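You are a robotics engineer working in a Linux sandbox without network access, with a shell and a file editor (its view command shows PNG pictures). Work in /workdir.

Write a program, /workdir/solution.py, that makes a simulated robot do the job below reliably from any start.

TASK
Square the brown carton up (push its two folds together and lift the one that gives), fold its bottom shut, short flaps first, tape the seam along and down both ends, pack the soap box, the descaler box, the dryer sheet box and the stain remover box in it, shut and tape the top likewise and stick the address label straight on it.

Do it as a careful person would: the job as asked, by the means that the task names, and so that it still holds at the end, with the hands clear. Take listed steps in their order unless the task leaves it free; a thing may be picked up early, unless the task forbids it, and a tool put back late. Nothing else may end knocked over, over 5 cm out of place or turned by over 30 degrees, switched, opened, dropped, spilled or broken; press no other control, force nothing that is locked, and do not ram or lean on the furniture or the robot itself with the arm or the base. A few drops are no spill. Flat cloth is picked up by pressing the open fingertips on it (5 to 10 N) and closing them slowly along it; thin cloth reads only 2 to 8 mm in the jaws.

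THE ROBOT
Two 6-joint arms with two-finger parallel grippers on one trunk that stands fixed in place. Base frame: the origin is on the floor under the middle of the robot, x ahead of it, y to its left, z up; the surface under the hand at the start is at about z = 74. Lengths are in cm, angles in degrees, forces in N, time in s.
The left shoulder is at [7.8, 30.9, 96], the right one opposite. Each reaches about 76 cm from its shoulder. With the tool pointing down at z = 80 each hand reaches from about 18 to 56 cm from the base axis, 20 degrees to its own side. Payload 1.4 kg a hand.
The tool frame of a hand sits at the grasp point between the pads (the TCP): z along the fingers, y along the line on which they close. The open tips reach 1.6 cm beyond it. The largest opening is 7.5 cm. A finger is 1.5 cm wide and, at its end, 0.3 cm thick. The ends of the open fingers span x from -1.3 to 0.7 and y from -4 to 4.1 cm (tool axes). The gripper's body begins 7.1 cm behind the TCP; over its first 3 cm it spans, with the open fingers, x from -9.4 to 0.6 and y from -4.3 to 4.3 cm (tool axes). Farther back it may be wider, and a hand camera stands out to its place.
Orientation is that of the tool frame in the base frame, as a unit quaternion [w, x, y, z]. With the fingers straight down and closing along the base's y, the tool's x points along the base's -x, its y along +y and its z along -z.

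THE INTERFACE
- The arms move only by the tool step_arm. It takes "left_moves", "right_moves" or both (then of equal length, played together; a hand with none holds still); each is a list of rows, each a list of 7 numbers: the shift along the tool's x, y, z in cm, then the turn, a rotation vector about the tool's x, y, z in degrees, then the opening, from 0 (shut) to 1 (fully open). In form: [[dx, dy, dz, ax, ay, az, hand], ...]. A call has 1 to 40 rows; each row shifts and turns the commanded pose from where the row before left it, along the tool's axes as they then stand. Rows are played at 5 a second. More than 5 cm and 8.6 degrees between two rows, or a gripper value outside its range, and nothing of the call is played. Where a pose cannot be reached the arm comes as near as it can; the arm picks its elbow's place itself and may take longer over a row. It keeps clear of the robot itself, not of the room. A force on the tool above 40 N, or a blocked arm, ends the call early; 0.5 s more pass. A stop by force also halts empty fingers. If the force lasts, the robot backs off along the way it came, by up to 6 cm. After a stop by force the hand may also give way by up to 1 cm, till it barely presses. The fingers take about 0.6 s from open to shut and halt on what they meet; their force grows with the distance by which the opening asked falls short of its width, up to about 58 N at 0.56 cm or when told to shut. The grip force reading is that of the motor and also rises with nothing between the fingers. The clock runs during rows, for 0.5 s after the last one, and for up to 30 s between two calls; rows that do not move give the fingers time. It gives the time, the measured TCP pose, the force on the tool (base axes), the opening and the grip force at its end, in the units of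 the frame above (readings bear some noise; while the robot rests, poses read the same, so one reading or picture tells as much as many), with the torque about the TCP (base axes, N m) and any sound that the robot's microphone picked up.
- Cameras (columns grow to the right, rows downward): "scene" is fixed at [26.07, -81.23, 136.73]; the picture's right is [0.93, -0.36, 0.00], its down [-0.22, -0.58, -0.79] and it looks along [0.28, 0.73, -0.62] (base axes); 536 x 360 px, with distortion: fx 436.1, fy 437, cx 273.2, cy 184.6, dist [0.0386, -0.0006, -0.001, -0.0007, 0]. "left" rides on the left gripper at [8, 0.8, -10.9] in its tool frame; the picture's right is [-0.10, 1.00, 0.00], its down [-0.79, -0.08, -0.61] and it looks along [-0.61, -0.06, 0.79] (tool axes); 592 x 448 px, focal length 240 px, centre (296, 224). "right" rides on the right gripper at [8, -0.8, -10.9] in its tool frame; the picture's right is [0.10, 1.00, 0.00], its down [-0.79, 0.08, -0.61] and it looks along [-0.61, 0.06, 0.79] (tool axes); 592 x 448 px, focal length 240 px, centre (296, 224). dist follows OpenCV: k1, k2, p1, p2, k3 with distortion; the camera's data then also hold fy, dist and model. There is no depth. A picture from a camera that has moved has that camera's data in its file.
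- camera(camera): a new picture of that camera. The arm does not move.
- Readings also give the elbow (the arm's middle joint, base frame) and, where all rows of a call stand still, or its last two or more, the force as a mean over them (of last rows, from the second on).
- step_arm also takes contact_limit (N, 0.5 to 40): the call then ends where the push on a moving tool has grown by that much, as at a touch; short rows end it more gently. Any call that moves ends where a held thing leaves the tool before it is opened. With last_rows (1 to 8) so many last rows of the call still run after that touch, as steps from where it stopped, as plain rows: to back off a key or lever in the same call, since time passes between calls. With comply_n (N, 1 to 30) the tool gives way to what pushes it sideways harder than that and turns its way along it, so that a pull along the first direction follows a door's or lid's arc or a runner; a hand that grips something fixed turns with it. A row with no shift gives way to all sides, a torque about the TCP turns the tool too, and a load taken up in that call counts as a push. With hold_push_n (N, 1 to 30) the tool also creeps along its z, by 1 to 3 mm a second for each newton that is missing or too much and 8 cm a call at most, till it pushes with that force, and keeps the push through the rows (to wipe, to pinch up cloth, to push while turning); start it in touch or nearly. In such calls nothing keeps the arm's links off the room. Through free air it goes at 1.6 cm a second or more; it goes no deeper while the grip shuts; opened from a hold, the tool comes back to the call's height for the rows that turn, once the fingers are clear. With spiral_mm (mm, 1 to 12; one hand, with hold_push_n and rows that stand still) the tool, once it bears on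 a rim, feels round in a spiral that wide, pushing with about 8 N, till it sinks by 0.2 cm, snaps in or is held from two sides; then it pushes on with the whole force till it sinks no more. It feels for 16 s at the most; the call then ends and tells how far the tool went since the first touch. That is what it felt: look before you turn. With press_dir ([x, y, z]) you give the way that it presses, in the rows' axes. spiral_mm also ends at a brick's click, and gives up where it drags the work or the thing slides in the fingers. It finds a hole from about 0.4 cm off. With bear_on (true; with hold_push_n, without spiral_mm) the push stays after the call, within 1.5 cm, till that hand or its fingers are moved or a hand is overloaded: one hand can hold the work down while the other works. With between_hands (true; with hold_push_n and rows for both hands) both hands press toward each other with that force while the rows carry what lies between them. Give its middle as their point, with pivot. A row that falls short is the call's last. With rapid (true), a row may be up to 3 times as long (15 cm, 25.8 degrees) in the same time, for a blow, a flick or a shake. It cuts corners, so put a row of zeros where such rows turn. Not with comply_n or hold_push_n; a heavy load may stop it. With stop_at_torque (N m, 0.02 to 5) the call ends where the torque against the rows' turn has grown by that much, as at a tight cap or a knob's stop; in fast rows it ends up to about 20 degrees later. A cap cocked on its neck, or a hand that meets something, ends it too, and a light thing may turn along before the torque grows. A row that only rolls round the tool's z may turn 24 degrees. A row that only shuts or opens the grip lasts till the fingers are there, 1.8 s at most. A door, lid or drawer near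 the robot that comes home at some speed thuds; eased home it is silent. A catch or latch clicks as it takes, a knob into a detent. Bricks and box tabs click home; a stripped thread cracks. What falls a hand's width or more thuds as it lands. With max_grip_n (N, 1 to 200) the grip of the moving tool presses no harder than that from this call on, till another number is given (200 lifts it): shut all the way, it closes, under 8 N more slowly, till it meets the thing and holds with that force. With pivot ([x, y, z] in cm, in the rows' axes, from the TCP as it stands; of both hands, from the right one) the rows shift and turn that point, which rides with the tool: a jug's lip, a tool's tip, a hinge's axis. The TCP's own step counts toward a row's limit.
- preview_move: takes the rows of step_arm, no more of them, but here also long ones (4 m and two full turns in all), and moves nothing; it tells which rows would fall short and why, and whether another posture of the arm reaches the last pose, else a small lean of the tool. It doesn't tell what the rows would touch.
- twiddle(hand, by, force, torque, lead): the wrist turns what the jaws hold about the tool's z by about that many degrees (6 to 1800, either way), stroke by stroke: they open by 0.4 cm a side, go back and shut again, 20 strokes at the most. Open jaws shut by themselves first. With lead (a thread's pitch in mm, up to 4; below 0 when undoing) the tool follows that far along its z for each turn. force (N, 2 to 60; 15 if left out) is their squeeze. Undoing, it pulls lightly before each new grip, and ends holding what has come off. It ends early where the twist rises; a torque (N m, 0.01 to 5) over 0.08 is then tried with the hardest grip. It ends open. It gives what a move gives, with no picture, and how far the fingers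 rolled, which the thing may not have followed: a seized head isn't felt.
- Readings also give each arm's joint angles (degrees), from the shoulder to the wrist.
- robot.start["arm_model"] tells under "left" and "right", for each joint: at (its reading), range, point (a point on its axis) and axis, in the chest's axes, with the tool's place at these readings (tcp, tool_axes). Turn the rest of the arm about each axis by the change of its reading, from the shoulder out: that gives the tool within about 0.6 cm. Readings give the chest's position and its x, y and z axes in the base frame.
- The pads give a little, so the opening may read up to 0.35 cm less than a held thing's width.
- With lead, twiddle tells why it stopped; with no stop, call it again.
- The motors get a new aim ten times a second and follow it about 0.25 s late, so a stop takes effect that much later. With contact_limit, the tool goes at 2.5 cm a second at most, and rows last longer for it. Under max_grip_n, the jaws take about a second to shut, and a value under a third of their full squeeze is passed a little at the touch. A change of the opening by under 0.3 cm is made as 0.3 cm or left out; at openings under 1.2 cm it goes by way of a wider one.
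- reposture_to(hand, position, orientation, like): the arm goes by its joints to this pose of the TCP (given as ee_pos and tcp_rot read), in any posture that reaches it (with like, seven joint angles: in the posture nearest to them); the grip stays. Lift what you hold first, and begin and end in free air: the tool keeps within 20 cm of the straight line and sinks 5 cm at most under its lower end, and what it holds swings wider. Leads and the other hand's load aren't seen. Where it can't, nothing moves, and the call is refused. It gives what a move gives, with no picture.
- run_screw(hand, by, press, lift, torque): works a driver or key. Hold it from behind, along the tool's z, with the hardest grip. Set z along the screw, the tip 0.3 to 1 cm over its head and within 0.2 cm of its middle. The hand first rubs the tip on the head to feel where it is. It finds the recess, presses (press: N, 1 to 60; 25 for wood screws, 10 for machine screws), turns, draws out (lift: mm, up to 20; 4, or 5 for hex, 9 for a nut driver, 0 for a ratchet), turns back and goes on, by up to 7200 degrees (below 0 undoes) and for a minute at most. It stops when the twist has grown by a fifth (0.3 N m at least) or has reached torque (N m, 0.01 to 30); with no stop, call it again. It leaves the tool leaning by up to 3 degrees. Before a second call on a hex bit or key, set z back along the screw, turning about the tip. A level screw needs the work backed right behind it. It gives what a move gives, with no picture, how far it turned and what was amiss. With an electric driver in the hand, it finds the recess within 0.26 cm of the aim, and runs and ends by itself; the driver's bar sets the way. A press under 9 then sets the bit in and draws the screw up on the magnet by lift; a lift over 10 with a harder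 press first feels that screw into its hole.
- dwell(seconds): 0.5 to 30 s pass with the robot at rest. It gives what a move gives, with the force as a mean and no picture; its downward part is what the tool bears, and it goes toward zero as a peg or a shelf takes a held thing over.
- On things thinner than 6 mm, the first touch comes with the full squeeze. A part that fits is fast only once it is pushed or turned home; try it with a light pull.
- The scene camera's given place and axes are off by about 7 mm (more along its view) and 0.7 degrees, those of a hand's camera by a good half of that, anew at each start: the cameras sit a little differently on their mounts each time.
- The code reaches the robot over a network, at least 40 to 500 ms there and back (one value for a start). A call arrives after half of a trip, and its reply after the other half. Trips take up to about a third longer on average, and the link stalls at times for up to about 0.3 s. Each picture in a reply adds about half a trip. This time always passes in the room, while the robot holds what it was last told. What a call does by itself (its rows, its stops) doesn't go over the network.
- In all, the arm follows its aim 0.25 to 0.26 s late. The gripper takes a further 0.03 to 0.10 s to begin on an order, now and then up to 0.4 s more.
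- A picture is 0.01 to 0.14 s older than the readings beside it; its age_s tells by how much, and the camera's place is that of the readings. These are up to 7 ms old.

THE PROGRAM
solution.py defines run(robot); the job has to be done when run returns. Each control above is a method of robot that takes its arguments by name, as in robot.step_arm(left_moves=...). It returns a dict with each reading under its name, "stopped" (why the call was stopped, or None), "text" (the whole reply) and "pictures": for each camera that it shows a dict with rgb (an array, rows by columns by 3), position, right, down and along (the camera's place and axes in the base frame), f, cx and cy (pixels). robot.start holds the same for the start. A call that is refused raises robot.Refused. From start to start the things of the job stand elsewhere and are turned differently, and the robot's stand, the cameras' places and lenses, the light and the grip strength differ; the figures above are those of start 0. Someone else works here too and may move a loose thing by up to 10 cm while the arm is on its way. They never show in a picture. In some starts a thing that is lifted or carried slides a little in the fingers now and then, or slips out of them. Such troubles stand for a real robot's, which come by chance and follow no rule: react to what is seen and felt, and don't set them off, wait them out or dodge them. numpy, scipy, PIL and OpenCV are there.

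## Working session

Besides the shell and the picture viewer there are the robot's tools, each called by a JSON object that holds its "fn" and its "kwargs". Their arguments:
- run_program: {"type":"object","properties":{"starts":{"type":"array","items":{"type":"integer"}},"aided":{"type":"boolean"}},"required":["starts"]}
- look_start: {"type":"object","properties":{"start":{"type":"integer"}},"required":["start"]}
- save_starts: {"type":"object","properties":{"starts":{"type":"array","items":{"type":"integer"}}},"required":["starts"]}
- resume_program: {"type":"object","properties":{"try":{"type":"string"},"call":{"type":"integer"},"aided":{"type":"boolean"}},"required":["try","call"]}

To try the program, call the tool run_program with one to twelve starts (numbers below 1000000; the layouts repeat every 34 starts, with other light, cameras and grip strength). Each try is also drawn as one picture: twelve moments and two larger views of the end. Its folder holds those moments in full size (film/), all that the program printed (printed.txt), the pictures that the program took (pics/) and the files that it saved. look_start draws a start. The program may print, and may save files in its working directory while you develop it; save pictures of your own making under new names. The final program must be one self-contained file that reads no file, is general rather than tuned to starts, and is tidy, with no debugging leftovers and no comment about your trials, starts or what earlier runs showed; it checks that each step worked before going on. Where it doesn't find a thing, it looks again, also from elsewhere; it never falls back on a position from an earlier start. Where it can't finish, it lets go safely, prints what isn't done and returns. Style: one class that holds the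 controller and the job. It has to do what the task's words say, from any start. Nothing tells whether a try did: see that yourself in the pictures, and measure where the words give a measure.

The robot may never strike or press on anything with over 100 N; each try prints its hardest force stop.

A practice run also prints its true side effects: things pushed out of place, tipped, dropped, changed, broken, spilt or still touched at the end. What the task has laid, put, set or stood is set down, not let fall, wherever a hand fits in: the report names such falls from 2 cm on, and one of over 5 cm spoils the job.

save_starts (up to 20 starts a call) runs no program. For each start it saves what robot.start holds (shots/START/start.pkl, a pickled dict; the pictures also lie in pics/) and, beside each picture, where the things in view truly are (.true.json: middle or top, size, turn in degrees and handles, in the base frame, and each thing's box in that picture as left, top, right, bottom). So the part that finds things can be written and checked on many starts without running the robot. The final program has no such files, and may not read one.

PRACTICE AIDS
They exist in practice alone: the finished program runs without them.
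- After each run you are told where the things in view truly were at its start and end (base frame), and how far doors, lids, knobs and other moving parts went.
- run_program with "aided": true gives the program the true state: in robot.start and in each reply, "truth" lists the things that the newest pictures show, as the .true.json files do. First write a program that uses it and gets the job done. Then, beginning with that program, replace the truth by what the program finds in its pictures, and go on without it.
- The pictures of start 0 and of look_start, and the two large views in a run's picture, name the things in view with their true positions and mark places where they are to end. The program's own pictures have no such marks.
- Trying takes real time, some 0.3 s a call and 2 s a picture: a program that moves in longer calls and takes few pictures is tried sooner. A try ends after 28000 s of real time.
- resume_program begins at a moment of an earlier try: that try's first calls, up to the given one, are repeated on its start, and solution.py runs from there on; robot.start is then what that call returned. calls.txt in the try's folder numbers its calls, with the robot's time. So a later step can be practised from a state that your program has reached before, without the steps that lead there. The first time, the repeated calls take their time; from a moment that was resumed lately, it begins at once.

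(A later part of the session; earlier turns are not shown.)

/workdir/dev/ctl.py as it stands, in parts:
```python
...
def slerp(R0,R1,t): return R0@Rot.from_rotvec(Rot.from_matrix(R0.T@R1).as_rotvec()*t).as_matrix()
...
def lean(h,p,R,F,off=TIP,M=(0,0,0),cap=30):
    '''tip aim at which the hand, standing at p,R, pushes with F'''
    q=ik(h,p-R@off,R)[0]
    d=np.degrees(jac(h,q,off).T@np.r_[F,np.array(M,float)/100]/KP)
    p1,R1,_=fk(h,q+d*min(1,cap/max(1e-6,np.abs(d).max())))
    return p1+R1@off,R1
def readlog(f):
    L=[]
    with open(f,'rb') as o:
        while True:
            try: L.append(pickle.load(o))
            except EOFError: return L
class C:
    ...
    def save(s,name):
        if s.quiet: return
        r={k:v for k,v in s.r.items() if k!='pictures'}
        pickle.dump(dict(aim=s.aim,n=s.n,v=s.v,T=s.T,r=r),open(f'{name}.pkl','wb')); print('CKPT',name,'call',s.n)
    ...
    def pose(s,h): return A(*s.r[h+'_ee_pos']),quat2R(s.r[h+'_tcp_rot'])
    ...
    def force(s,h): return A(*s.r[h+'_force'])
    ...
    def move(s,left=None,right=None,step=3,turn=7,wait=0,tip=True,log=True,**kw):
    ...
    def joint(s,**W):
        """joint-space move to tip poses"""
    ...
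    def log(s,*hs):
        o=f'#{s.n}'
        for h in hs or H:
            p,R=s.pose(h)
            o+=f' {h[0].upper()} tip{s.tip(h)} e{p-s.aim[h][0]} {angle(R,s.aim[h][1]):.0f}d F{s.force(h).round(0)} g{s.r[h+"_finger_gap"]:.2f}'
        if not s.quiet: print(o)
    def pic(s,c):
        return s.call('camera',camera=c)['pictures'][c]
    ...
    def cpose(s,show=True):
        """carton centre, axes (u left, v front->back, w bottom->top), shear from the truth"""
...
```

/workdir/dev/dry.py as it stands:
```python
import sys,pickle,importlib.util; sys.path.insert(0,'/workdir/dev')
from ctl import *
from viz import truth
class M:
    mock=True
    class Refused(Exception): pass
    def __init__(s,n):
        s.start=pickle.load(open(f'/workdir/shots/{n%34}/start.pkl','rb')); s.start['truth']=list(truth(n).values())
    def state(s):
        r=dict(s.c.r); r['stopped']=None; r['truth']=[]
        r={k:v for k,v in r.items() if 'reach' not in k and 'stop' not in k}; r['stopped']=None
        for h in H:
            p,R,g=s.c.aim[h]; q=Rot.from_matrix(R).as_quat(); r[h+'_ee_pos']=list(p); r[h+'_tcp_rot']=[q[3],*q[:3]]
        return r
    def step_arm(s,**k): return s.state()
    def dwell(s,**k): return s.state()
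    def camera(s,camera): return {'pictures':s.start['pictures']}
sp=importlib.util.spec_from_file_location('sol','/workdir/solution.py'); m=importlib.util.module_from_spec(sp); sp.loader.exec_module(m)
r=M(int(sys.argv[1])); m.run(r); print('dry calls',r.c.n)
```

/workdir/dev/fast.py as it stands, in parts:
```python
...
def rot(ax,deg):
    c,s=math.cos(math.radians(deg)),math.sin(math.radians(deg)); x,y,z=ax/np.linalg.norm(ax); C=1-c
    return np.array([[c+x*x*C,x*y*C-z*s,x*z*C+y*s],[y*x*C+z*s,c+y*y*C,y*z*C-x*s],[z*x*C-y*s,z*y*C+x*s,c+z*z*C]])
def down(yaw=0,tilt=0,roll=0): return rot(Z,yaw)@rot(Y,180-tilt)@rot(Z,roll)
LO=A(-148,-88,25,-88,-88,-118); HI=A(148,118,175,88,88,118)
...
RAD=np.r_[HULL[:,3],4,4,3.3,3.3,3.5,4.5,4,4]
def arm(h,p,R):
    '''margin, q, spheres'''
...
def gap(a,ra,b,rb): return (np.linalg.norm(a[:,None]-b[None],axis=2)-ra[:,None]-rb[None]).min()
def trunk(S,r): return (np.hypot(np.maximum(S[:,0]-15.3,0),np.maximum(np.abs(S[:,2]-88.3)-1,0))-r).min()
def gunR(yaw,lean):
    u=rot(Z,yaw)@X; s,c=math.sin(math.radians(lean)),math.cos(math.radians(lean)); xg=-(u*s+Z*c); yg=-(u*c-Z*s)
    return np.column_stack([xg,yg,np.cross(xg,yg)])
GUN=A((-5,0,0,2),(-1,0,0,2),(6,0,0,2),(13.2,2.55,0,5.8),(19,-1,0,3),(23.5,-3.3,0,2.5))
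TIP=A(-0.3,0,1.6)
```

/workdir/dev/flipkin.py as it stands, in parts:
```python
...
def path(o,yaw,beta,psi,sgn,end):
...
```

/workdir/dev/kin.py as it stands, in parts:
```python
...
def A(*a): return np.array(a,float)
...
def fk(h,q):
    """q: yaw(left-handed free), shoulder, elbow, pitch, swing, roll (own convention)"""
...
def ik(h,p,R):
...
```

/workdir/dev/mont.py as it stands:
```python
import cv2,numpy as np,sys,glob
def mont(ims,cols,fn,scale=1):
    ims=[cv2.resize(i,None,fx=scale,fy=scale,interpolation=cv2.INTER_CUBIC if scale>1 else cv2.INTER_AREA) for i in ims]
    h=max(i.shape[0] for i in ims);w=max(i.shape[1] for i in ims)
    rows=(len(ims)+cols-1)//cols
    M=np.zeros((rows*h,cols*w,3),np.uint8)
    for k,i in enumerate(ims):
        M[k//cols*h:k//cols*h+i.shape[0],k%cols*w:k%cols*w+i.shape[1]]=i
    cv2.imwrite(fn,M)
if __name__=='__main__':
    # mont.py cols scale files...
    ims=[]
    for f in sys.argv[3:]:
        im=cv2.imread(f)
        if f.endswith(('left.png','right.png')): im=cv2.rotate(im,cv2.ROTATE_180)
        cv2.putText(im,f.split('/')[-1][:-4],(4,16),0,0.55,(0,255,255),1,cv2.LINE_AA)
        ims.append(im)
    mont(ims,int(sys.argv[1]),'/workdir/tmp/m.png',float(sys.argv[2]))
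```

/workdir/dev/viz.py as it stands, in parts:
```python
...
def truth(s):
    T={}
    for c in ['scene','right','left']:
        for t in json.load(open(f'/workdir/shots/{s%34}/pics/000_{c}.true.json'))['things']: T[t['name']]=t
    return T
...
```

```bash
cd /workdir; grep -v '^truly' runs/045_start3/printed.txt | cut -c1-220 | head -70; cat dev/hand.py; python - <<'E'
import json,glob
t=json.load(open(glob.glob('/workdir/shots/3/pics/*scene.true.json')[0]))
for x in (t if isinstance(t,list) else t.get('things',t)):
    if 'flap' not in x['name'] and 'wall' not in x['name']: print(x)
E
```

```text
#84 t10 a6 r5.9 s-3.2 eo0.3 f3.3  C[ 40.5 -16.4  86.7] y89 uz0 w-90 sh-3 lB:69 rB:9
#85 t16 a12 r5.9 s-3.2 eo0.2 f4.1  C[ 40.6 -16.4  86.7] y89 uz0 w-90 sh-3 lB:69 rB:14
#86 t22 a21 r5.9 s-3.0 eo0.0 f4.3  C[ 40.6 -16.5  86.7] y89 uz0 w-90 sh-3 lB:69 rB:22
#87 t31 a30 r5.8 s-3.0 eo0.1 f4.5  C[ 40.6 -16.5  86.7] y89 uz0 w-90 sh-3 lB:69 rB:30
#88 t48 a47 r5.7 s-3.0 eo0.1 f4.8  C[ 40.6 -16.5  86.6] y89 uz0 w-90 sh-3 lB:69 rB:46
#89 t65 a56 r5.7 s-2.8 eo0.1 f6.6  C[ 40.5 -16.5  86.6] y89 uz-0 w-90 sh-3 lB:69 rB:54
#90 t74 a71 r5.8 s-1.7 eo0.2 f7.2  C[ 40.4 -16.5  86.6] y88 uz0 w-90 sh-3 lB:69 rB:71
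#91 t89 a95 r5.8 s0.7 eo0.2 f6.0  C[ 40.2 -16.6  86.6] y88 uz-0 w-90 sh-2 lB:69 rB:98
#92 t112 a123 r6.0 s3.0 eo0.3 f3.7  C[ 40.5 -17.4  86.6] y88 uz-0 w-90 sh2 lB:69 rB:121
#93 L tip[ 46.9 -10.2  95.8] e[ 0.2 -1.1  2.9] 4d F[ 2. -4.  3.] g0.28
  C[ 40.4 -17.6  86.8] y91 uz-1 w-90 sh-3 bB:15 ft:4 lB:70 rB:122
#94 R tip[ 39.3 -11.7  89.9] e[1.  0.6 1. ] 3d F[-0.  0.  3.] g0.00
  C[ 40.3 -17.5  86.7] y90 uz-0 w-90 sh-1 bB:15 ft:3 lB:111 rB:85
#95 L tip[45.2 -9.7 94.8] e[ 0.7 -0.7  3.2] 4d F[ 1. -1.  4.] g0.28
  C[ 40.4 -17.2  86.7] y89 uz0 w-90 sh3 bB:45 fB:-3 lB:111 rB:84
#96 R tip[ 38.3 -15.8 100.4] e[0.1 0.3 0.1] 1d F[2. 1. 1.] g0.00
  C[ 40.5 -17.2  86.6] y89 uz0 w-90 sh2 bB:46 lB:105 rB:84
#97 L tip[44.5 -9.6 93.8] e[ 0.8 -0.5  3.4] 6d F[ 0. -0.  3.] g0.27 R tip[ 31.4 -19.1  98.1] e[ 0.2 -0.1  0.3] 0d F[0. 1. 2.] g0.00
  C[ 40.4 -17.   86.6] y89 uz0 w-90 sh2 bB:64 lB:89 rB:87
CKPT b call 97
#98 t10 a13 r6.0 s0.0 eo0.2 f3.3  C[ 40.2 -17.   86.6] y89 uz0 w-90 sh2 bB:65 fB:10 lB:89 rB:87
#99 t23 a17 r4.7 s-0.5 eo0.4 f4.6  C[ 40.9 -16.8  86.6] y90 uz0 w-90 sh2 bB:65 fB:11 lB:89 rB:87
#100 t27 a22 r5.2 s0.0 eo0.4 f5.7  C[ 41.  -16.8  86.6] y90 uz0 w-90 sh2 bB:65 fB:15 lB:89 rB:87
#101 t32 a27 r5.3 s-0.0 eo0.3 f6.6  C[ 41.1 -16.9  86.6] y91 uz0 w-90 sh2 bB:66 fB:20 lB:89 rB:87
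#102 t37 a35 r5.5 s-0.0 eo0.3 f7.0  C[ 41.1 -16.9  86.6] y91 uz0 w-90 sh2 bB:65 bt:3 fB:27 lB:89 rB:87
#103 t53 a57 r5.7 s0.2 eo0.0 f6.3  C[ 41.  -17.   86.6] y92 uz0 w-90 sh1 bB:53 fB:49 lB:88 rB:88
#104 t75 a76 r5.8 s0.2 eo0.2 f6.0  C[ 41.2 -17.   86.6] y92 uz0 w-90 sh0 bB:44 fB:74 lB:89 rB:89
#105 t88 a88 r5.6 s0.1 eo0.3 f6.0  C[ 41.2 -17.   86.6] y92 uz0 w-90 sh0 bB:44 fB:90 lB:90 rB:90
#106 L tip[46.  -9.5 95.4] e[0.4 0.3 0.4] 1d F[1. 0. 0.] g0.27 R tip[ 32.1 -19.  100. ] e[-0.   0.1 -0.2] 1d F[ 0. -1. -1.] g0.00
  C[ 41.  -16.9  86.7] y91 uz0 w-89 sh0 bB:37 fB:45 lB:86 rB:87
#107 L tip[45.9 -9.5 95.3] e[0.3 0.3 0.4] 1d F[-0.  1. -0.] g2.97
#108 L tip[45.7 -2.2 94.9] e[ 0.   0.1 -0.1] 0d F[ 2. -2. -1.] g2.97
  C[ 41.  -16.9  86.6] y91 uz0 w-90 sh0 bB:36 fB:44 lB:86 rB:87
CKPT c call 109
import sys; sys.path.insert(0,'/workdir/dev')
from fast import *
def seg(a,b,n): return np.linspace(a,b,n)
def cloud(h,g=0):
    s=SIDE[h]; P={}; w=g*3.75
    f=[]
    for k in(-1,1):
        for x0,x1,z,t in((0.6,-1.2,0.5,0.5),(0.6,-2.3,-1.5,1.0),(0.6,-4,-4,1.8),(0.6,-9,-6.3,2.6)):
            f+=[seg((x0,k*min(4.3,w+t),z),(x1,k*min(4.3,w+t),z),6)]
    P['finger']=np.vstack(f)
    P['body']=np.array([(x,y,z) for x in np.linspace(-9.4,0.6,11) for y in np.linspace(-4.3,4.3,9) for z in(-7.1,-8.6,-10.1)])
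    P['motor']=np.array([(-4.4+3*math.cos(a),3*math.sin(a),z) for a in np.arange(0,6.2,0.5) for z in np.arange(-11,-20,-1.5)])
    P['stick']=np.array([(x,0.8*s+dy,-11.6+dz) for x in np.arange(-1,8,0.7) for dy in(-.6,.6) for dz in(-.6,.6)])
    P['cam']=np.array([A(8.6,0.8*s,-11.7)+rot(Y,-37.6)@A(i,j,k)*1.3 for i in(-1,0,1) for j in(-1,0,1) for k in(-1,0,1)])
    return P
def plates(l=0,r=0,far=0,near=0):
    '''carton frame: x left, y toward robot, z=0 at the short hinges'''
    o={}
    for n,a,c,inw,half,z in(('l',l,10.65,-X,7.2,0),('r',r,10.65,X,7.2,0),('far',far,7.55,Y,10.3,0.35),('near',near,7.55,-Y,10.3,0.35)):
        d=inw*math.sin(math.radians(a))+Z*math.cos(math.radians(a)); sd=np.cross(Z,inw)
        o[n]=(-inw*c+Z*z+d*3.7,np.column_stack([d,sd,np.cross(d,sd)]),A(3.7,half,0.18))
        o[n+'W']=(-inw*c+Z*(z-5),np.column_stack([Z,sd,np.cross(Z,sd)]),A(5,half+0.3,0.18))
    return o
def clear(h,tip,R,g,PL,lim=1.5):
    out=[]
    for n,P in cloud(h,g).items():
        W=tip-R@TIP+P@R.T
        for m,(c,Q,hs) in PL.items():
            d=np.abs((W-c)@Q)-hs; d=(np.linalg.norm(np.maximum(d,0),axis=1)+np.minimum(d.max(1),0)).min()
            if d<lim: out.append(f'{n}-{m} {d:.1f}')
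    return out
def hands(a,b):
    from scipy.spatial import cKDTree
    W=[t-R@TIP+np.vstack(list(cloud(h,g).values()))@R.T for h,(t,R,g) in(('left',a),('right',b))]
    return cKDTree(W[0]).query(W[1])[0].min()
{'name': 'brown carton', 'centre': [42.4, -1.5, 74.2], 'size': [21.0, 10.1, 0.4], 'yaw': -90.0, 'tilt': 0, 'foot_top_z': [74.0, 74.3]}
{'name': 'soap box', 'centre': [29.6, 16.2, 75.6], 'size': [8.2, 5.0, 3.2], 'yaw': 169.0, 'tilt': 0, 'foot_top_z': [74.0, 77.2], 'box': [123, 183, 167, 215]}
{'name': 'brown carton inside', 'top': [37.9, -1.5, 81.8], 'size': [19.8, 13.8], 'yaw': -90.0}
{'name': 'descaler box', 'centre': [44.7, 35.2, 76.1], 'size': [8.0, 4.8, 4.2], 'yaw': 68.0, 'tilt': 0, 'foot_top_z': [74.0, 78.2], 'box': [165, 126, 182, 156]}
{'name': 'dryer sheet box', 'centre': [46.5, 22.9, 75.8], 'size': [8.5, 5.2, 3.6], 'yaw': 116.0, 'tilt': 0, 'foot_top_z': [74.0, 77.6], 'box': [193, 162, 200, 174]}
{'name': 'stain remover box', 'centre': [57.9, 13.4, 75.8], 'size': [7.5, 4.0, 3.6], 'yaw': -13.0, 'tilt': 0, 'foot_top_z': [74.0, 77.6], 'box': [244, 154, 277, 180]}
{'name': 'address label', 'centre': [56.9, 25.5, 81.5], 'size': [7.6, 11.4, 0.0], 'yaw': -90.0, 'tilt': 0, 'foot_top_z': [81.4, 81.6], 'box': [249, 118, 259, 129]}
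```

```bash
cd /workdir; cat > tmp/s2.py <<'E'
import sys; sys.path.insert(0,'/workdir/dev')
from fast import *
def poses(o,yaw):
    G=rot(Z,yaw); P=lambda x,y,z:o+G@A(x,y,z)
    def pinch(b,x=6.5): Q=G@rot(X,-b); return P(0,-7.5,0.35)+Q@A(x,-0.15,4.0),Q@down(180,69)
    return {'Rpinch':('right',P(-5,-7.5,4),G@down(0,30)),
     'L0':('left',P(12,-5.5,5.9),G@down(200,52)),'L1':('left',P(5,-3,-2),G@down(200,33)),'Lup':('left',P(15,0,7),G@down(200,40)),
     'Lp15':('left',*pinch(0,15)),'Lp0':('left',*pinch(0)),'Lp64':('left',*pinch(64)),
     'Rup':('right',P(-8,-7.5,9),G@down(-35,35)),'R0':('right',P(-12,-3,5.9),G@down(-30,50)),'R1':('right',P(-5,0.6,-2),G@down(-8,36)),'Rpress':('right',P(5,0.6,3),G@down(-8,36)),
     'Rn0':('right',P(-2,10,10),G@down(-75,50)),'Rn1':('right',P(-3,2,2),G@down(-75,35)),
     'Lhold':('left',P(6,0,3),G@down(180,55))}
for yaw in (90,110,120,130):
  for (x,y) in ((40,-16),(43,-12),(38,-20)):
    for top in (91.3,83.7):
        ps=poses(A(x,y,top),yaw); out=''
        for k,(h,p,R) in ps.items():
            m,q,S=arm(h,p-R@TIP,R); t=trunk(S,RAD)
            if m<15 or t<2: out+=f' {k}:{m:.0f}'+(f'/t{t:.0f}' if t<2 else '')+f'[j{np.argmin(np.minimum(q-LO,HI-q))}]'
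        print(yaw,x,y,top,out)
E
python tmp/s2.py; python - <<'E'
import sys; sys.path.insert(0,'/workdir/dev')
from viz import truth
import numpy as np
for s in range(34):
    T=truth(s); o=f'{s:2d} '
    for n in('brown carton','soap box','descaler box','dryer sheet box','stain remover box','address label'):
        t=T.get(n); o+=(f"({t['centre'][0]:3.0f},{t['centre'][1]:3.0f},{t['yaw']:4.0f})" if t else ' '*6+'-'+' '*7)
    t=T.get('soap box') or T.get('dryer sheet box'); print(o,t['foot_top_z'],t['size'])
E
```

```text
90 40 -16 91.3  Rpinch:9[j3]
90 40 -16 83.7 
90 43 -12 91.3  Rpinch:6[j3]
90 43 -12 83.7 
90 38 -20 91.3  Rpinch:9[j3]
90 38 -20 83.7 
110 40 -16 91.3  Rpinch:-11[j3] Rup:9[j3] R0:10[j3]
110 40 -16 83.7  Rpinch:9[j3] Lp64:11[j3]
110 43 -12 91.3  Rpinch:-28[j3] Rup:5[j3]
110 43 -12 83.7  Rpinch:1[j3] Lp64:9[j3]
110 38 -20 91.3  Rpinch:-7[j3] Rup:8[j3] R0:3[j3] R1:9[j5]
110 38 -20 83.7  Rpinch:9[j5] Lp64:15[j3] R1:9[j5]
120 40 -16 91.3  Rpinch:-29[j3] Rup:-3[j3] R0:-6[j3] R1:6[j5] Rpress:14[j3]
120 40 -16 83.7  Rpinch:-0[j3] Lp64:12/t2[j3] R0:11[j3] R1:6[j5]
120 43 -12 91.3  Rpinch:-41[j3] Rup:-18[j3] R0:-4[j3] R1:9[j3] Rpress:13[j3]
120 43 -12 83.7  Rpinch:-19[j3] Lp64:9[j3] Rup:14[j3] R0:14[j3] R1:12[j5]
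120 38 -20 91.3  Rpinch:-16[j3] Rup:-2[j3] R0:-11[j3] R1:-1[j5] Rpress:12[j3]
120 38 -20 83.7  Rpinch:1[j5] Lp64:17/t1[j3] R0:6[j3] R1:-1[j5]
130 40 -16 91.3  Rpinch:-39[j3] Rup:-24[j3] R0:-34[j3] R1:-4[j5] Rpress:6[j3]
130 40 -16 83.7  Rpinch:-10[j3] Lp64:16/t0[j3] Rup:7[j3] R0:-5[j3] R1:-4[j5] Rpress:11[j5]
130 43 -12 91.3  Rpinch:-52[j3] Rup:-33[j3] R0:-37[j3] R1:-2[j3] Rpress:4[j3]
130 43 -12 83.7  Rpinch:-31[j3] Lp64:11/t2[j3] Rup:-5[j3] R0:-9[j3] R1:1[j5]
130 38 -20 91.3  Rpinch:-26[j3] Rup:-15[j3] R0:-29[j3] R1:-10[j5] Rpress:4[j3]
130 38 -20 83.7  Rpinch:-7[j5] Lp64:22/t-1[j3] Rup:8[j3] R0:-8[j3] R1:-10[j5] Rpress:4[j5]
 0 ( 52,-20, -90)( 42,  2,  46)( 49, 19,-100)( 52,  5, -90)( 53, -5, 174)( 62, 14, -75) [74.0, 77.2] [8.2, 5.0, 3.2]
 1 ( 40,-25,-104)( 32,  1, -64)( 48,  9,-116)( 43, -5, 171)( 61, -8,   2)( 59,  6, -98) [74.0, 77.2] [8.2, 5.0, 3.2]
 2       -       ( 37, 11,  88)( 66,  8,  -6)( 47, 21,  69)( 68, -4, -58)( 62, 26, -93) [74.0, 77.2] [8.2, 5.0, 3.2]
 3 ( 42, -2, -90)( 30, 16, 169)( 45, 35,  68)( 46, 23, 116)( 58, 13, -13)( 57, 26, -90) [74.0, 77.2] [8.2, 5.0, 3.2]
 4 ( 44, -9,-110)( 40,  9,-115)( 32, 24, -61)( 44, 24, 146)( 60,  7, -17)( 57, 18, -91) [74.0, 77.2] [8.2, 5.0, 3.2]
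 5 ( 43,-19, -86)( 51,  2,  73)( 40,  8,-115)( 37, 22,  61)( 62,  1,  58)( 57, 18, -90) [74.0, 77.2] [8.2, 5.0, 3.2]
 6       -       ( 46, 37,-130)( 35, 30,-104)( 32, 17,-148)( 47, 25,-168)( 57, 20, -92) [74.0, 77.2] [8.2, 5.0, 3.2]
 7 ( 37,-12, -90)( 35,  4, -27)( 24,  5, -94)( 42, 18,-179)( 55,-13,  73)( 52, 16, -90) [74.0, 77.2] [8.2, 5.0, 3.2]
 8 ( 43, -9, -62)( 53, 30, 129)( 39, 28,-132)( 44, 14,-144)( 62, -7,  93)( 66, 20,-112) [74.0, 77.2] [8.2, 5.0, 3.2]
 9       -       ( 48,  7,  13)( 43, 22,  71)( 52, 28,  92)( 64,  2, 178)( 70, 17, -79) [74.0, 77.2] [8.2, 5.0, 3.2]
10 ( 41,-22,-101)( 35,  1, 140)( 34, 15,-163)( 46,  2,  32)( 61, -7, 109)( 59,  6, -86) [74.0, 77.2] [8.2, 5.0, 3.2]
11 ( 43,-18, -85)( 41,  2,  99)( 47, 19, 130)( 49,  7, -94)( 61, -6,  92)( 67, 11,-120) [74.0, 77.2] [8.2, 5.0, 3.2]
12 ( 52,-22, -90)( 45, -4,  -2)( 48, 14,   3)( 55,  2, -74)( 72, -8,-169)( 67,  6, -90) [74.0, 77.2] [8.2, 5.0, 3.2]
13 ( 47, -6, -90)( 40, 12,  -2)( 55,  9,-160)( 53, 20,-100)( 67,-10, 179)( 62, 20, -90) [74.0, 77.2] [8.2, 5.0, 3.2]
14 ( 47,-15, -74)( 44,  4,   6)( 49, 23,  90)( 45, 13,-161)( 68, -8, -22)( 59, 22, -76) [74.0, 77.2] [8.2, 5.0, 3.2]
15 ( 40,-17, -68)( 28,  8,  99)( 39, 14, 116)( 37,  1, -86)( 54, -1, 100)( 53, 12, -64) [74.0, 77.2] [8.2, 5.0, 3.2]
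16 ( 44, -7,-117)( 43, 13,  82)( 39, 27,  29)( 59,  9, 103)( 64, -8, -77)( 50, 28,-104) [74.0, 77.2] [8.2, 5.0, 3.2]
17 ( 44,-14, -84)( 37,  5,  15)( 41, 15, 126)( 57, 16,  83)( 53,  4,-176)( 66, 10, -78) [74.0, 77.2] [8.2, 5.0, 3.2]
18 ( 42, -5, -80)( 48, 17,  61)( 40, 28, -88)( 65,  5, -11)( 67, -7, -59)( 62, 23,-114) [74.0, 77.2] [8.2, 5.0, 3.2]
19 ( 52,-16, -90)( 41,  1, 145)( 47, 19, -14)( 51,  6, -77)( 71,-18, -30)( 67, 10, -90) [74.0, 77.2] [8.2, 5.0, 3.2]
20 ( 43,-25, -98)( 34, -4, -31)( 34, 15, 103)( 48,  3,  94)( 61,-14, 135)( 59,  8, -81) [74.0, 77.2] [8.2, 5.0, 3.2]
21       -       ( 36,  8,  -7)( 34, 21,  41)( 48,  4, -70)( 48, 17, 136)( 60, 10, -76) [74.0, 77.2] [8.2, 5.0, 3.2]
22 ( 50,-15, -87)( 40, 23,-100)( 56,  5, 112)( 43,  5, 142)( 69,-19,-118)( 73,  7, -65) [74.0, 77.2] [8.2, 5.0, 3.2]
23 ( 37,-22, -90)( 31, -5, 165)( 32, 11, 104)( 43, -6, 162)( 56,-12, 167)( 52,  6, -90) [74.0, 77.2] [8.2, 5.0, 3.2]
24 ( 40, -3, -80)( 33, 15,  18)( 34, 28, 114)( 46, 28,  -8)( 58,  4, -57)( 56, 18, -85) [74.0, 77.2] [8.2, 5.0, 3.2]
25 ( 34,-17, -77)( 33,  2,   1)( 45, 21,  69)( 46,  9,-138)( 60,-27, -71)( 58,  8, -94) [74.0, 77.2] [8.2, 5.0, 3.2]
26       -       ( 34, 18, -46)( 54, -1, 165)( 47, 15, 172)( 63,-12,-158)( 57, 10, -90) [74.0, 77.2] [8.2, 5.0, 3.2]
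27 ( 45,-23, -58)( 43, -2, -86)( 49, 15,  13)( 38, 11,  36)( 64,-19, -12)( 59,  8, -93) [74.0, 77.2] [8.2, 5.0, 3.2]
28 ( 44,-12, -83)( 59, 26, 147)( 47, 20, -29)( 49, 10, -10)( 67, -3, -79)( 70, 17,-111) [74.0, 77.2] [8.2, 5.0, 3.2]
29 ( 47,-11, -62)( 48,  7,   3)( 36,  7, -98)( 39, 18,  86)( 67, -7,  49)( 60, 11,-118) [74.0, 77.2] [8.2, 5.0, 3.2]
30 ( 49,-17, -83)( 42, 21, 101)( 36, -1,-130)( 48,  8, 154)( 68, -3,-156)( 63, 11,-117) [74.0, 77.2] [8.2, 5.0, 3.2]
31       -       ( 31, 28,  11)( 44, 22,   0)( 37,  6,  80)( 53, -1, 115)( 56, 17, -91) [74.0, 77.2] [8.2, 5.0, 3.2]
32 ( 47,-12, -90)( 39, 24, 113)( 38, 11, -46)( 52, 19, 152)( 64, -1,  73)( 62, 16, -90) [74.0, 77.2] [8.2, 5.0, 3.2]
33 ( 38,-15,-102)( 42, 15,  97)( 32,  5,-165)( 30, 23,  62)( 46,  2,-145)( 55, 18, -87) [74.0, 77.2] [8.2, 5.0, 3.2]
```

```bash
cd /workdir; cat > tmp/s1.py <<'E'
import sys; sys.path.insert(0,'/workdir/dev')
from fast import *
import hand
GT=A(5.5,0,-2.0)
def rarm(o,yaw,u,dz,ln,t=20):
    Rg=down(0,t,180); Q=gunR(yaw,ln); G=rot(Z,yaw); r=o+G@A(u,0,dz)
    og=r-Q@A(23.5,-3.3,0); R=Q@Rg; p=og+Q@GT-R@TIP
    m,q,S=arm('right',p,R)
    return m,S,og+GUN[:,:3]@Q.T,q
x,y=41,-21
for yaw in (120,128,135,145):
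  for t in (10,20,30):
    for top in (91.9,84.5):
        o=A(x,y,top); G=rot(Z,yaw)
        W0=[rarm(o,yaw,*w,t) for w in((-16,-4,10),(-12.1,-4,10),(-12.1,2,25),(-4,1.3,30))]
        W=[rarm(o,yaw,*w,t) for w in((-4,1.3,35),(3,1.3,42),(9,1.3,48),(12,0,48),(12,-5,48),(18,-4,40))]
        print(yaw,t,top,[int(w[0]) for w in W0+W],'trunk %.0f'%min(trunk(w[1],RAD) for w in W),end=' ')
        L=[]
        if t==20:
          for u in (7,3,-2):
            for ly in range(-140,-59,10):
              for lt in (40,50,60,70):
                for lr in (-60,-30,0,30):
                    R=down(ly,lt,lr); p=o+G@A(u,-6,0)-R@TIP; ml,q,S=arm('left',p,R)
                    if ml<12: continue
                    if (S[1:10,2]-RAD[1:10]).min()<max(top-1,84): continue
                    g=min(gap(S,RAD,w[1],RAD) for w in W); g2=min(gap(S,RAD,w[2],GUN[:,3]) for w in W)
                    L.append((round(float(min(g,g2+3)),1),round(float(g2),1),u,ly,lt,lr,round(ml)))
          L.sort(reverse=True)
        print(L[:2],[l for l in L if l[5]==0][:1])
E
time python tmp/s1.py
```

```text
120 10 91.9 [39, 44, 46, 37, 34, 32, 36, 37, 29, 33] trunk 7 [] []
120 10 84.5 [39, 32, 31, 21, 19, 18, 24, 26, 22, 30] trunk 2 [] []
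120 20 91.9 [46, 50, 56, 47, 44, 43, 34, 30, 30, 29] trunk 8 [(4.9, 1.9, 7, -100, 60, -60, 35), (4.5, 1.5, 7, -100, 50, -30, 28)] [(2.2, -0.8, 7, -110, 50, 0, 18)]
120 20 84.5 [46, 41, 39, 30, 28, 28, 34, 30, 30, 29] trunk 2 [(5.2, 2.2, 7, -110, 60, -60, 22), (4.9, 1.9, 7, -100, 60, -60, 35)] [(1.1, -1.9, 7, -110, 40, 0, 21)]
120 30 91.9 [54, 58, 62, 58, 54, 44, 30, 27, 27, 28] trunk 9 [] []
120 30 84.5 [54, 51, 49, 40, 38, 40, 30, 27, 27, 28] trunk 2 [] []
128 10 91.9 [32, 35, 46, 37, 34, 29, 29, 29, 21, 30] trunk 7 [] []
128 10 84.5 [32, 35, 35, 21, 18, 14, 16, 17, 12, 20] trunk 0 [] []
128 20 91.9 [39, 43, 56, 46, 43, 38, 40, 35, 32, 33] trunk 8 [(6.2, 3.2, 7, -100, 60, -60, 36), (6.2, 3.2, 7, -110, 60, -60, 20)] [(2.7, -0.3, 7, -110, 50, 0, 27)]
128 20 84.5 [39, 43, 43, 30, 26, 23, 26, 28, 22, 31] trunk 1 [(6.2, 3.2, 7, -100, 60, -60, 36), (6.2, 3.2, 7, -110, 60, -60, 31)] [(1.4, -1.6, 7, -110, 40, 0, 29)]
128 30 91.9 [48, 51, 61, 56, 52, 49, 34, 30, 30, 31] trunk 9 [] []
128 30 84.5 [48, 51, 51, 39, 35, 33, 34, 30, 30, 31] trunk 2 [] []
135 10 91.9 [26, 29, 37, 38, 34, 27, 25, 24, 14, 23] trunk 6 [] []
135 10 84.5 [26, 29, 37, 22, 18, 11, 10, 10, 4, 11] trunk -0 [] []
135 20 91.9 [34, 37, 48, 47, 42, 35, 34, 34, 24, 35] trunk 7 [(6.3, 3.3, 7, -110, 60, -60, 28), (6.2, 3.2, 7, -100, 60, -60, 36)] [(3.3, 0.3, 7, -110, 50, 0, 32)]
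135 20 84.5 [34, 37, 46, 30, 26, 19, 19, 20, 13, 22] trunk 0 [(6.3, 3.3, 7, -110, 60, -60, 31), (6.2, 3.2, 7, -100, 60, -60, 36)] [(2.2, -0.8, 7, -120, 40, 0, 18)]
135 30 91.9 [43, 46, 59, 56, 51, 45, 38, 33, 33, 33] trunk 9 [] []
135 30 84.5 [43, 46, 54, 39, 34, 28, 30, 32, 24, 33] trunk 2 [] []
145 10 91.9 [19, 21, 27, 38, 36, 25, 21, 18, 7, 16] trunk 6 [] []
145 10 84.5 [19, 21, 27, 25, 20, 9, 4, 2, -6, 1] trunk -0 [] []
145 20 91.9 [28, 29, 37, 48, 43, 33, 29, 27, 16, 27] trunk 7 [(6.4, 3.4, -2, -90, 60, -60, 28), (6.3, 3.3, 7, -100, 60, -60, 37)] [(4.6, 1.6, 7, -120, 50, 0, 17)]
145 20 84.5 [28, 29, 37, 32, 27, 16, 12, 11, 2, 11] trunk 0 [(6.4, 3.4, 7, -120, 60, -60, 14), (6.4, 3.4, -2, -90, 60, -60, 36)] [(2.6, -0.4, 7, -120, 40, 0, 26)]
145 30 91.9 [38, 39, 49, 57, 51, 41, 38, 38, 27, 37] trunk 9 [] []
145 30 84.5 [38, 39, 49, 39, 34, 24, 22, 22, 12, 23] trunk 2 [] []
real	0m0.906s
user	0m1.039s
sys	0m0.048s
```

```bash
cd /workdir; python - <<'E'
import sys; sys.path.insert(0,'/workdir/dev')
from ctl import *
d=pickle.load(open('runs/045_start3/c.pkl','rb'))
for n,aim,r in readlog('runs/045_start3/log.pkl'):
    if n==106: d.update(aim=aim,n=n,r=r); pickle.dump(d,open('runs/045_start3/k106.pkl','wb')); print('ok')
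E
cat > solution.py <<'E'
import sys; sys.path.insert(0,'/workdir/dev')
from ctl import *
from tapekin import gunR
GT=A(5.5,0,-2.0); Rg=down(0,20,180); ROL=Rg.T@(A(23.5,-3.3,0)-GT)+TIP; COM=Rg.T@(A(12,1,0)-GT)+TIP; W=4.5
def run(robot):
    c=C(robot,'/workdir/runs/045_start3/k106.pkl')
    def pinch(o,G,b,x=6.5): Q=G@rot(X,-b); return o+G@A(0,-7.5,0.35)+Q@A(x,-0.15,4.0),Q@down(180,69)
    c.move(right=[(A(30,-26,103),None),(A(34,-38,100),None)])
    o0,o1=A(40.6,-16.5,91.3),A(42,-20,91.3)
    c.move(left=[pinch(o0+(o1-o0)*t,rot(Z,89+41*t),36) for t in (.25,.5,.75,1)],step=1.5,turn=4,wait=2); c.cpose()
    c.move(left=(None,None,0.4),wait=2); c.move(left=pinch(o1,rot(Z,130),36,14)+(0.4,)); oc,Rc,sh=c.cpose()
    yaw=np.degrees(np.arctan2(Rc[1,0],Rc[0,0])); o=A(oc[0],oc[1],91.9)
    if c.quiet: yaw,o=129,A(42,-20,91.9)
    G=rot(Z,yaw); U=G[:,0]
    P=lambda x,y,z:o+G@A(x,y,z)
    t=c.T['red tape gun']; F=rot(Z,t['yaw']); og=A(*t['handles'][0]); c.world={'carton':(P(0,0,-6),G,A(11,8,12))}
    c.move(left=(P(18,-6,8),None))
    c.joint(right=(A(40,-48,98),F@down(10,35),1),left=(P(16,0,9),G@down(180,55),1))
    c.joint(right=(og+F@A(-3,0,12),F@down(0,35),1)); c.pic('right'); c.gun()
    t=c.T['red tape gun']; F=rot(Z,t['yaw']); og=A(*t['handles'][0]); Rn=down(0,35)
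    c.move(right=[(og+F@A(-1,0,4),F@Rn,1),(og+F@A(4,0,-2.0),F@Rn,1)],step=1.5); c.move(right=(None,None,0),wait=3)
    mid=og+F@A(9.4,1.75,0)
    def at(d): Q=F@rot(Z,d); return mid-Q@A(9.4,1.75,0),Q
    c.move(right=[lean('right',at(d)[0]+at(d)[1]@A(4,0,-1.8),at(d)[1]@Rn,Z*3,M=at(d)[1]@A(0,-20,0)) for d in(0,10,20,31)],turn=4,wait=1)
    og,F=at(31); c.move(right=(og+F@A(4,0,-2),F@Rn),wait=1); c.move(right=(None,None,1),wait=2)
    c.move(right=(og+F@A(0,0,8),F@Rn,1)); c.pic('right'); c.gun()
    if not c.quiet: t=c.T['red tape gun']; F=rot(Z,t['yaw']); og=A(*t['handles'][0])
    c.joint(right=(og+F@A(3,0,7),F@Rg,0.8))
    c.move(right=(og+F@GT,F@Rg,0.8),step=1.5,wait=1); c.move(right=(None,None,0),wait=3); c.v.update(o=o,yaw=yaw,og=og,F=F); c.save('a')
    def gun(p,R,F=A(0,0,0),w=1):
        Fw=Z*W*w; return lean('right',p,R,F+Fw,off=ROL,M=np.cross(R@(COM-ROL),Fw))
    def say():
        if c.quiet: return
        p,R=c.pose('right'); Q=G.T@R@Rg.T
        print(c.n,'roller',G.T@(p+R@ROL-o),'lean %.0f'%np.degrees(np.arctan2(-Q[0,0],-Q[2,0])),c.force('right').round(0),end=''); c.cpose()
    Q=lambda ln:gunR(yaw,ln)@Rg
    r0=og+F@A(23.5,-3.3,0)
    c.move(right=[gun(r0+Z*2,F@Rg),gun(r0+Z*14,F@Rg)],tip=ROL,step=2)
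    c.move(right=[gun(A(58,-42,90),slerp(F@Rg,Q(10),0.5)),gun(P(-19,0,-4),Q(10))],tip=ROL,step=2,turn=5,wait=2); say(); c.pic('scene')
    RL=G@down(180,55)
    c.move(left=[(P(6,0,6),RL,1),(P(6,0,3),RL,1),(*lean('left',P(6,0,0.3),RL,-Z*14),0.45)],step=1,wait=2); c.cpose(); c.pic('left'); c.save('b')
    def go(*W,wait=1): c.move(right=[gun(P(u,0,z),Q(ln),U*f-Z*d) for u,z,ln,f,d in W],tip=ROL,step=0.7,wait=wait,log=False); say()
    go((-12.3,-4,10,0,0),(-12.1,-4,10,3,0),wait=3)
    go((-12.1,-2,20,3,0),(-12.1,0,25,2,0),(-12.1,2.2,30,0,0)); go((-9.5,2.2,30,0,0),(-9.5,1.3,30,0,4))
    go((-5,1.3,30,1,6)); c.pic('scene'); c.save('c')
    RH=rot(Z,yaw-128)@down(-100,60,-60)
    c.move(left=[(P(6,0,1.5),RL,0.45),(P(8,-2,4),RL,0),(P(8,-8,4),RH),(P(7,-6,2),RH)],step=2); c.move(left=lean('left',P(7,-6,0.2),RH,-Z*10),step=1,wait=1); say()
    go((2,1.3,42,1,6),(9,1.3,48,1,6)); c.pic('scene'); c.pic('left'); c.save('d')
    go((11,1.3,48,0,4),(12,0.6,48,-2,2)); go((12,-1,48,-3,0)); go((12,-3,48,-3,0)); go((12,-5,48,-3,0)); c.pic('scene'); c.pic('left')
    go((14,-5,48,0,0),(21,-4,42,0,0)); go((19,2,40,0,0),(8,5,35,0,0)); c.pic('left')
    c.move(left=[(P(7,-6,2),RH),(P(12,-10,5),RH)]); go((-12,6,25,0,0)); c.joint(left=(P(26,0,-2),G@down(180,50),1)); c.pic('left'); c.pic('scene'); c.save('e')
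E
python dev/dry.py 3 2>&1 | grep -v heard | tail -20
```

```text
ok
  !! 126 right margin -60.4 [ -28.6   13.8   95.1   75.1  -54.3 -178.4]
  !! 151 left trunk 0.0 table 15.3
dry calls 153
```

```bash
cd /workdir; python - <<'E'
import sys; sys.path.insert(0,'/workdir/dev')
from ctl import *
from tapekin import gunR
GT=A(5.5,0,-2.0); Rg=down(0,20,180); ROL=Rg.T@(A(23.5,-3.3,0)-GT)+TIP
F=rot(Z,41); og=A(41.2,-48.3,76.9); r0=og+F@A(23.5,-3.3,0)+Z*14
G=rot(Z,129); o=A(42,-20,91.9)
R0=F@Rg; R1=gunR(129,10)@Rg
q0=ik('right',r0-R0@ROL,R0)[0]; q1=ik('right',o+G@A(-19,0,-2)-R1@ROL,R1)[0]
print(q0,q1)
for t in np.linspace(0,1,9):
    p,R,_=fk('right',q0+(q1-q0)*t); print(p,p+R@ROL,G.T@(p+R@ROL-o))
E
```

```text
[-33.9  25.9  95.8  52.9 -19.3 106. ] [-18.5  10.2  93.5  17.5 -49.5 -35.4]
[ 45.2 -44.9  90.5] [ 61.1 -35.4  90.9] [-24.   -5.2  -1. ]
[ 46.6 -42.9  92.8] [ 58.4 -28.7  94.7] [-17.   -7.3   2.8]
[ 47.6 -41.1  94.9] [ 53.8 -23.7  96.5] [-10.3  -6.9   4.6]
[ 48.4 -39.6  96.8] [ 48.9 -21.1  96.1] [-5.2 -4.7  4.2]
[ 49.2 -38.5  98.6] [ 44.9 -21.   94.1] [-2.6 -1.7  2.2]
[ 50.2 -37.5 100.5] [ 43.1 -23.1  91.2] [-3.1  1.1 -0.7]
[ 51.5 -36.7 102.6] [ 44.1 -26.8  88.8] [-6.6  2.6 -3.1]
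[ 52.9 -35.8 105.2] [ 47.9 -31.   88. ] [-12.3   2.3  -3.9]
[ 54.3 -34.6 108.5] [ 54.  -34.8  89.9] [-19.  -0.  -2.]
```

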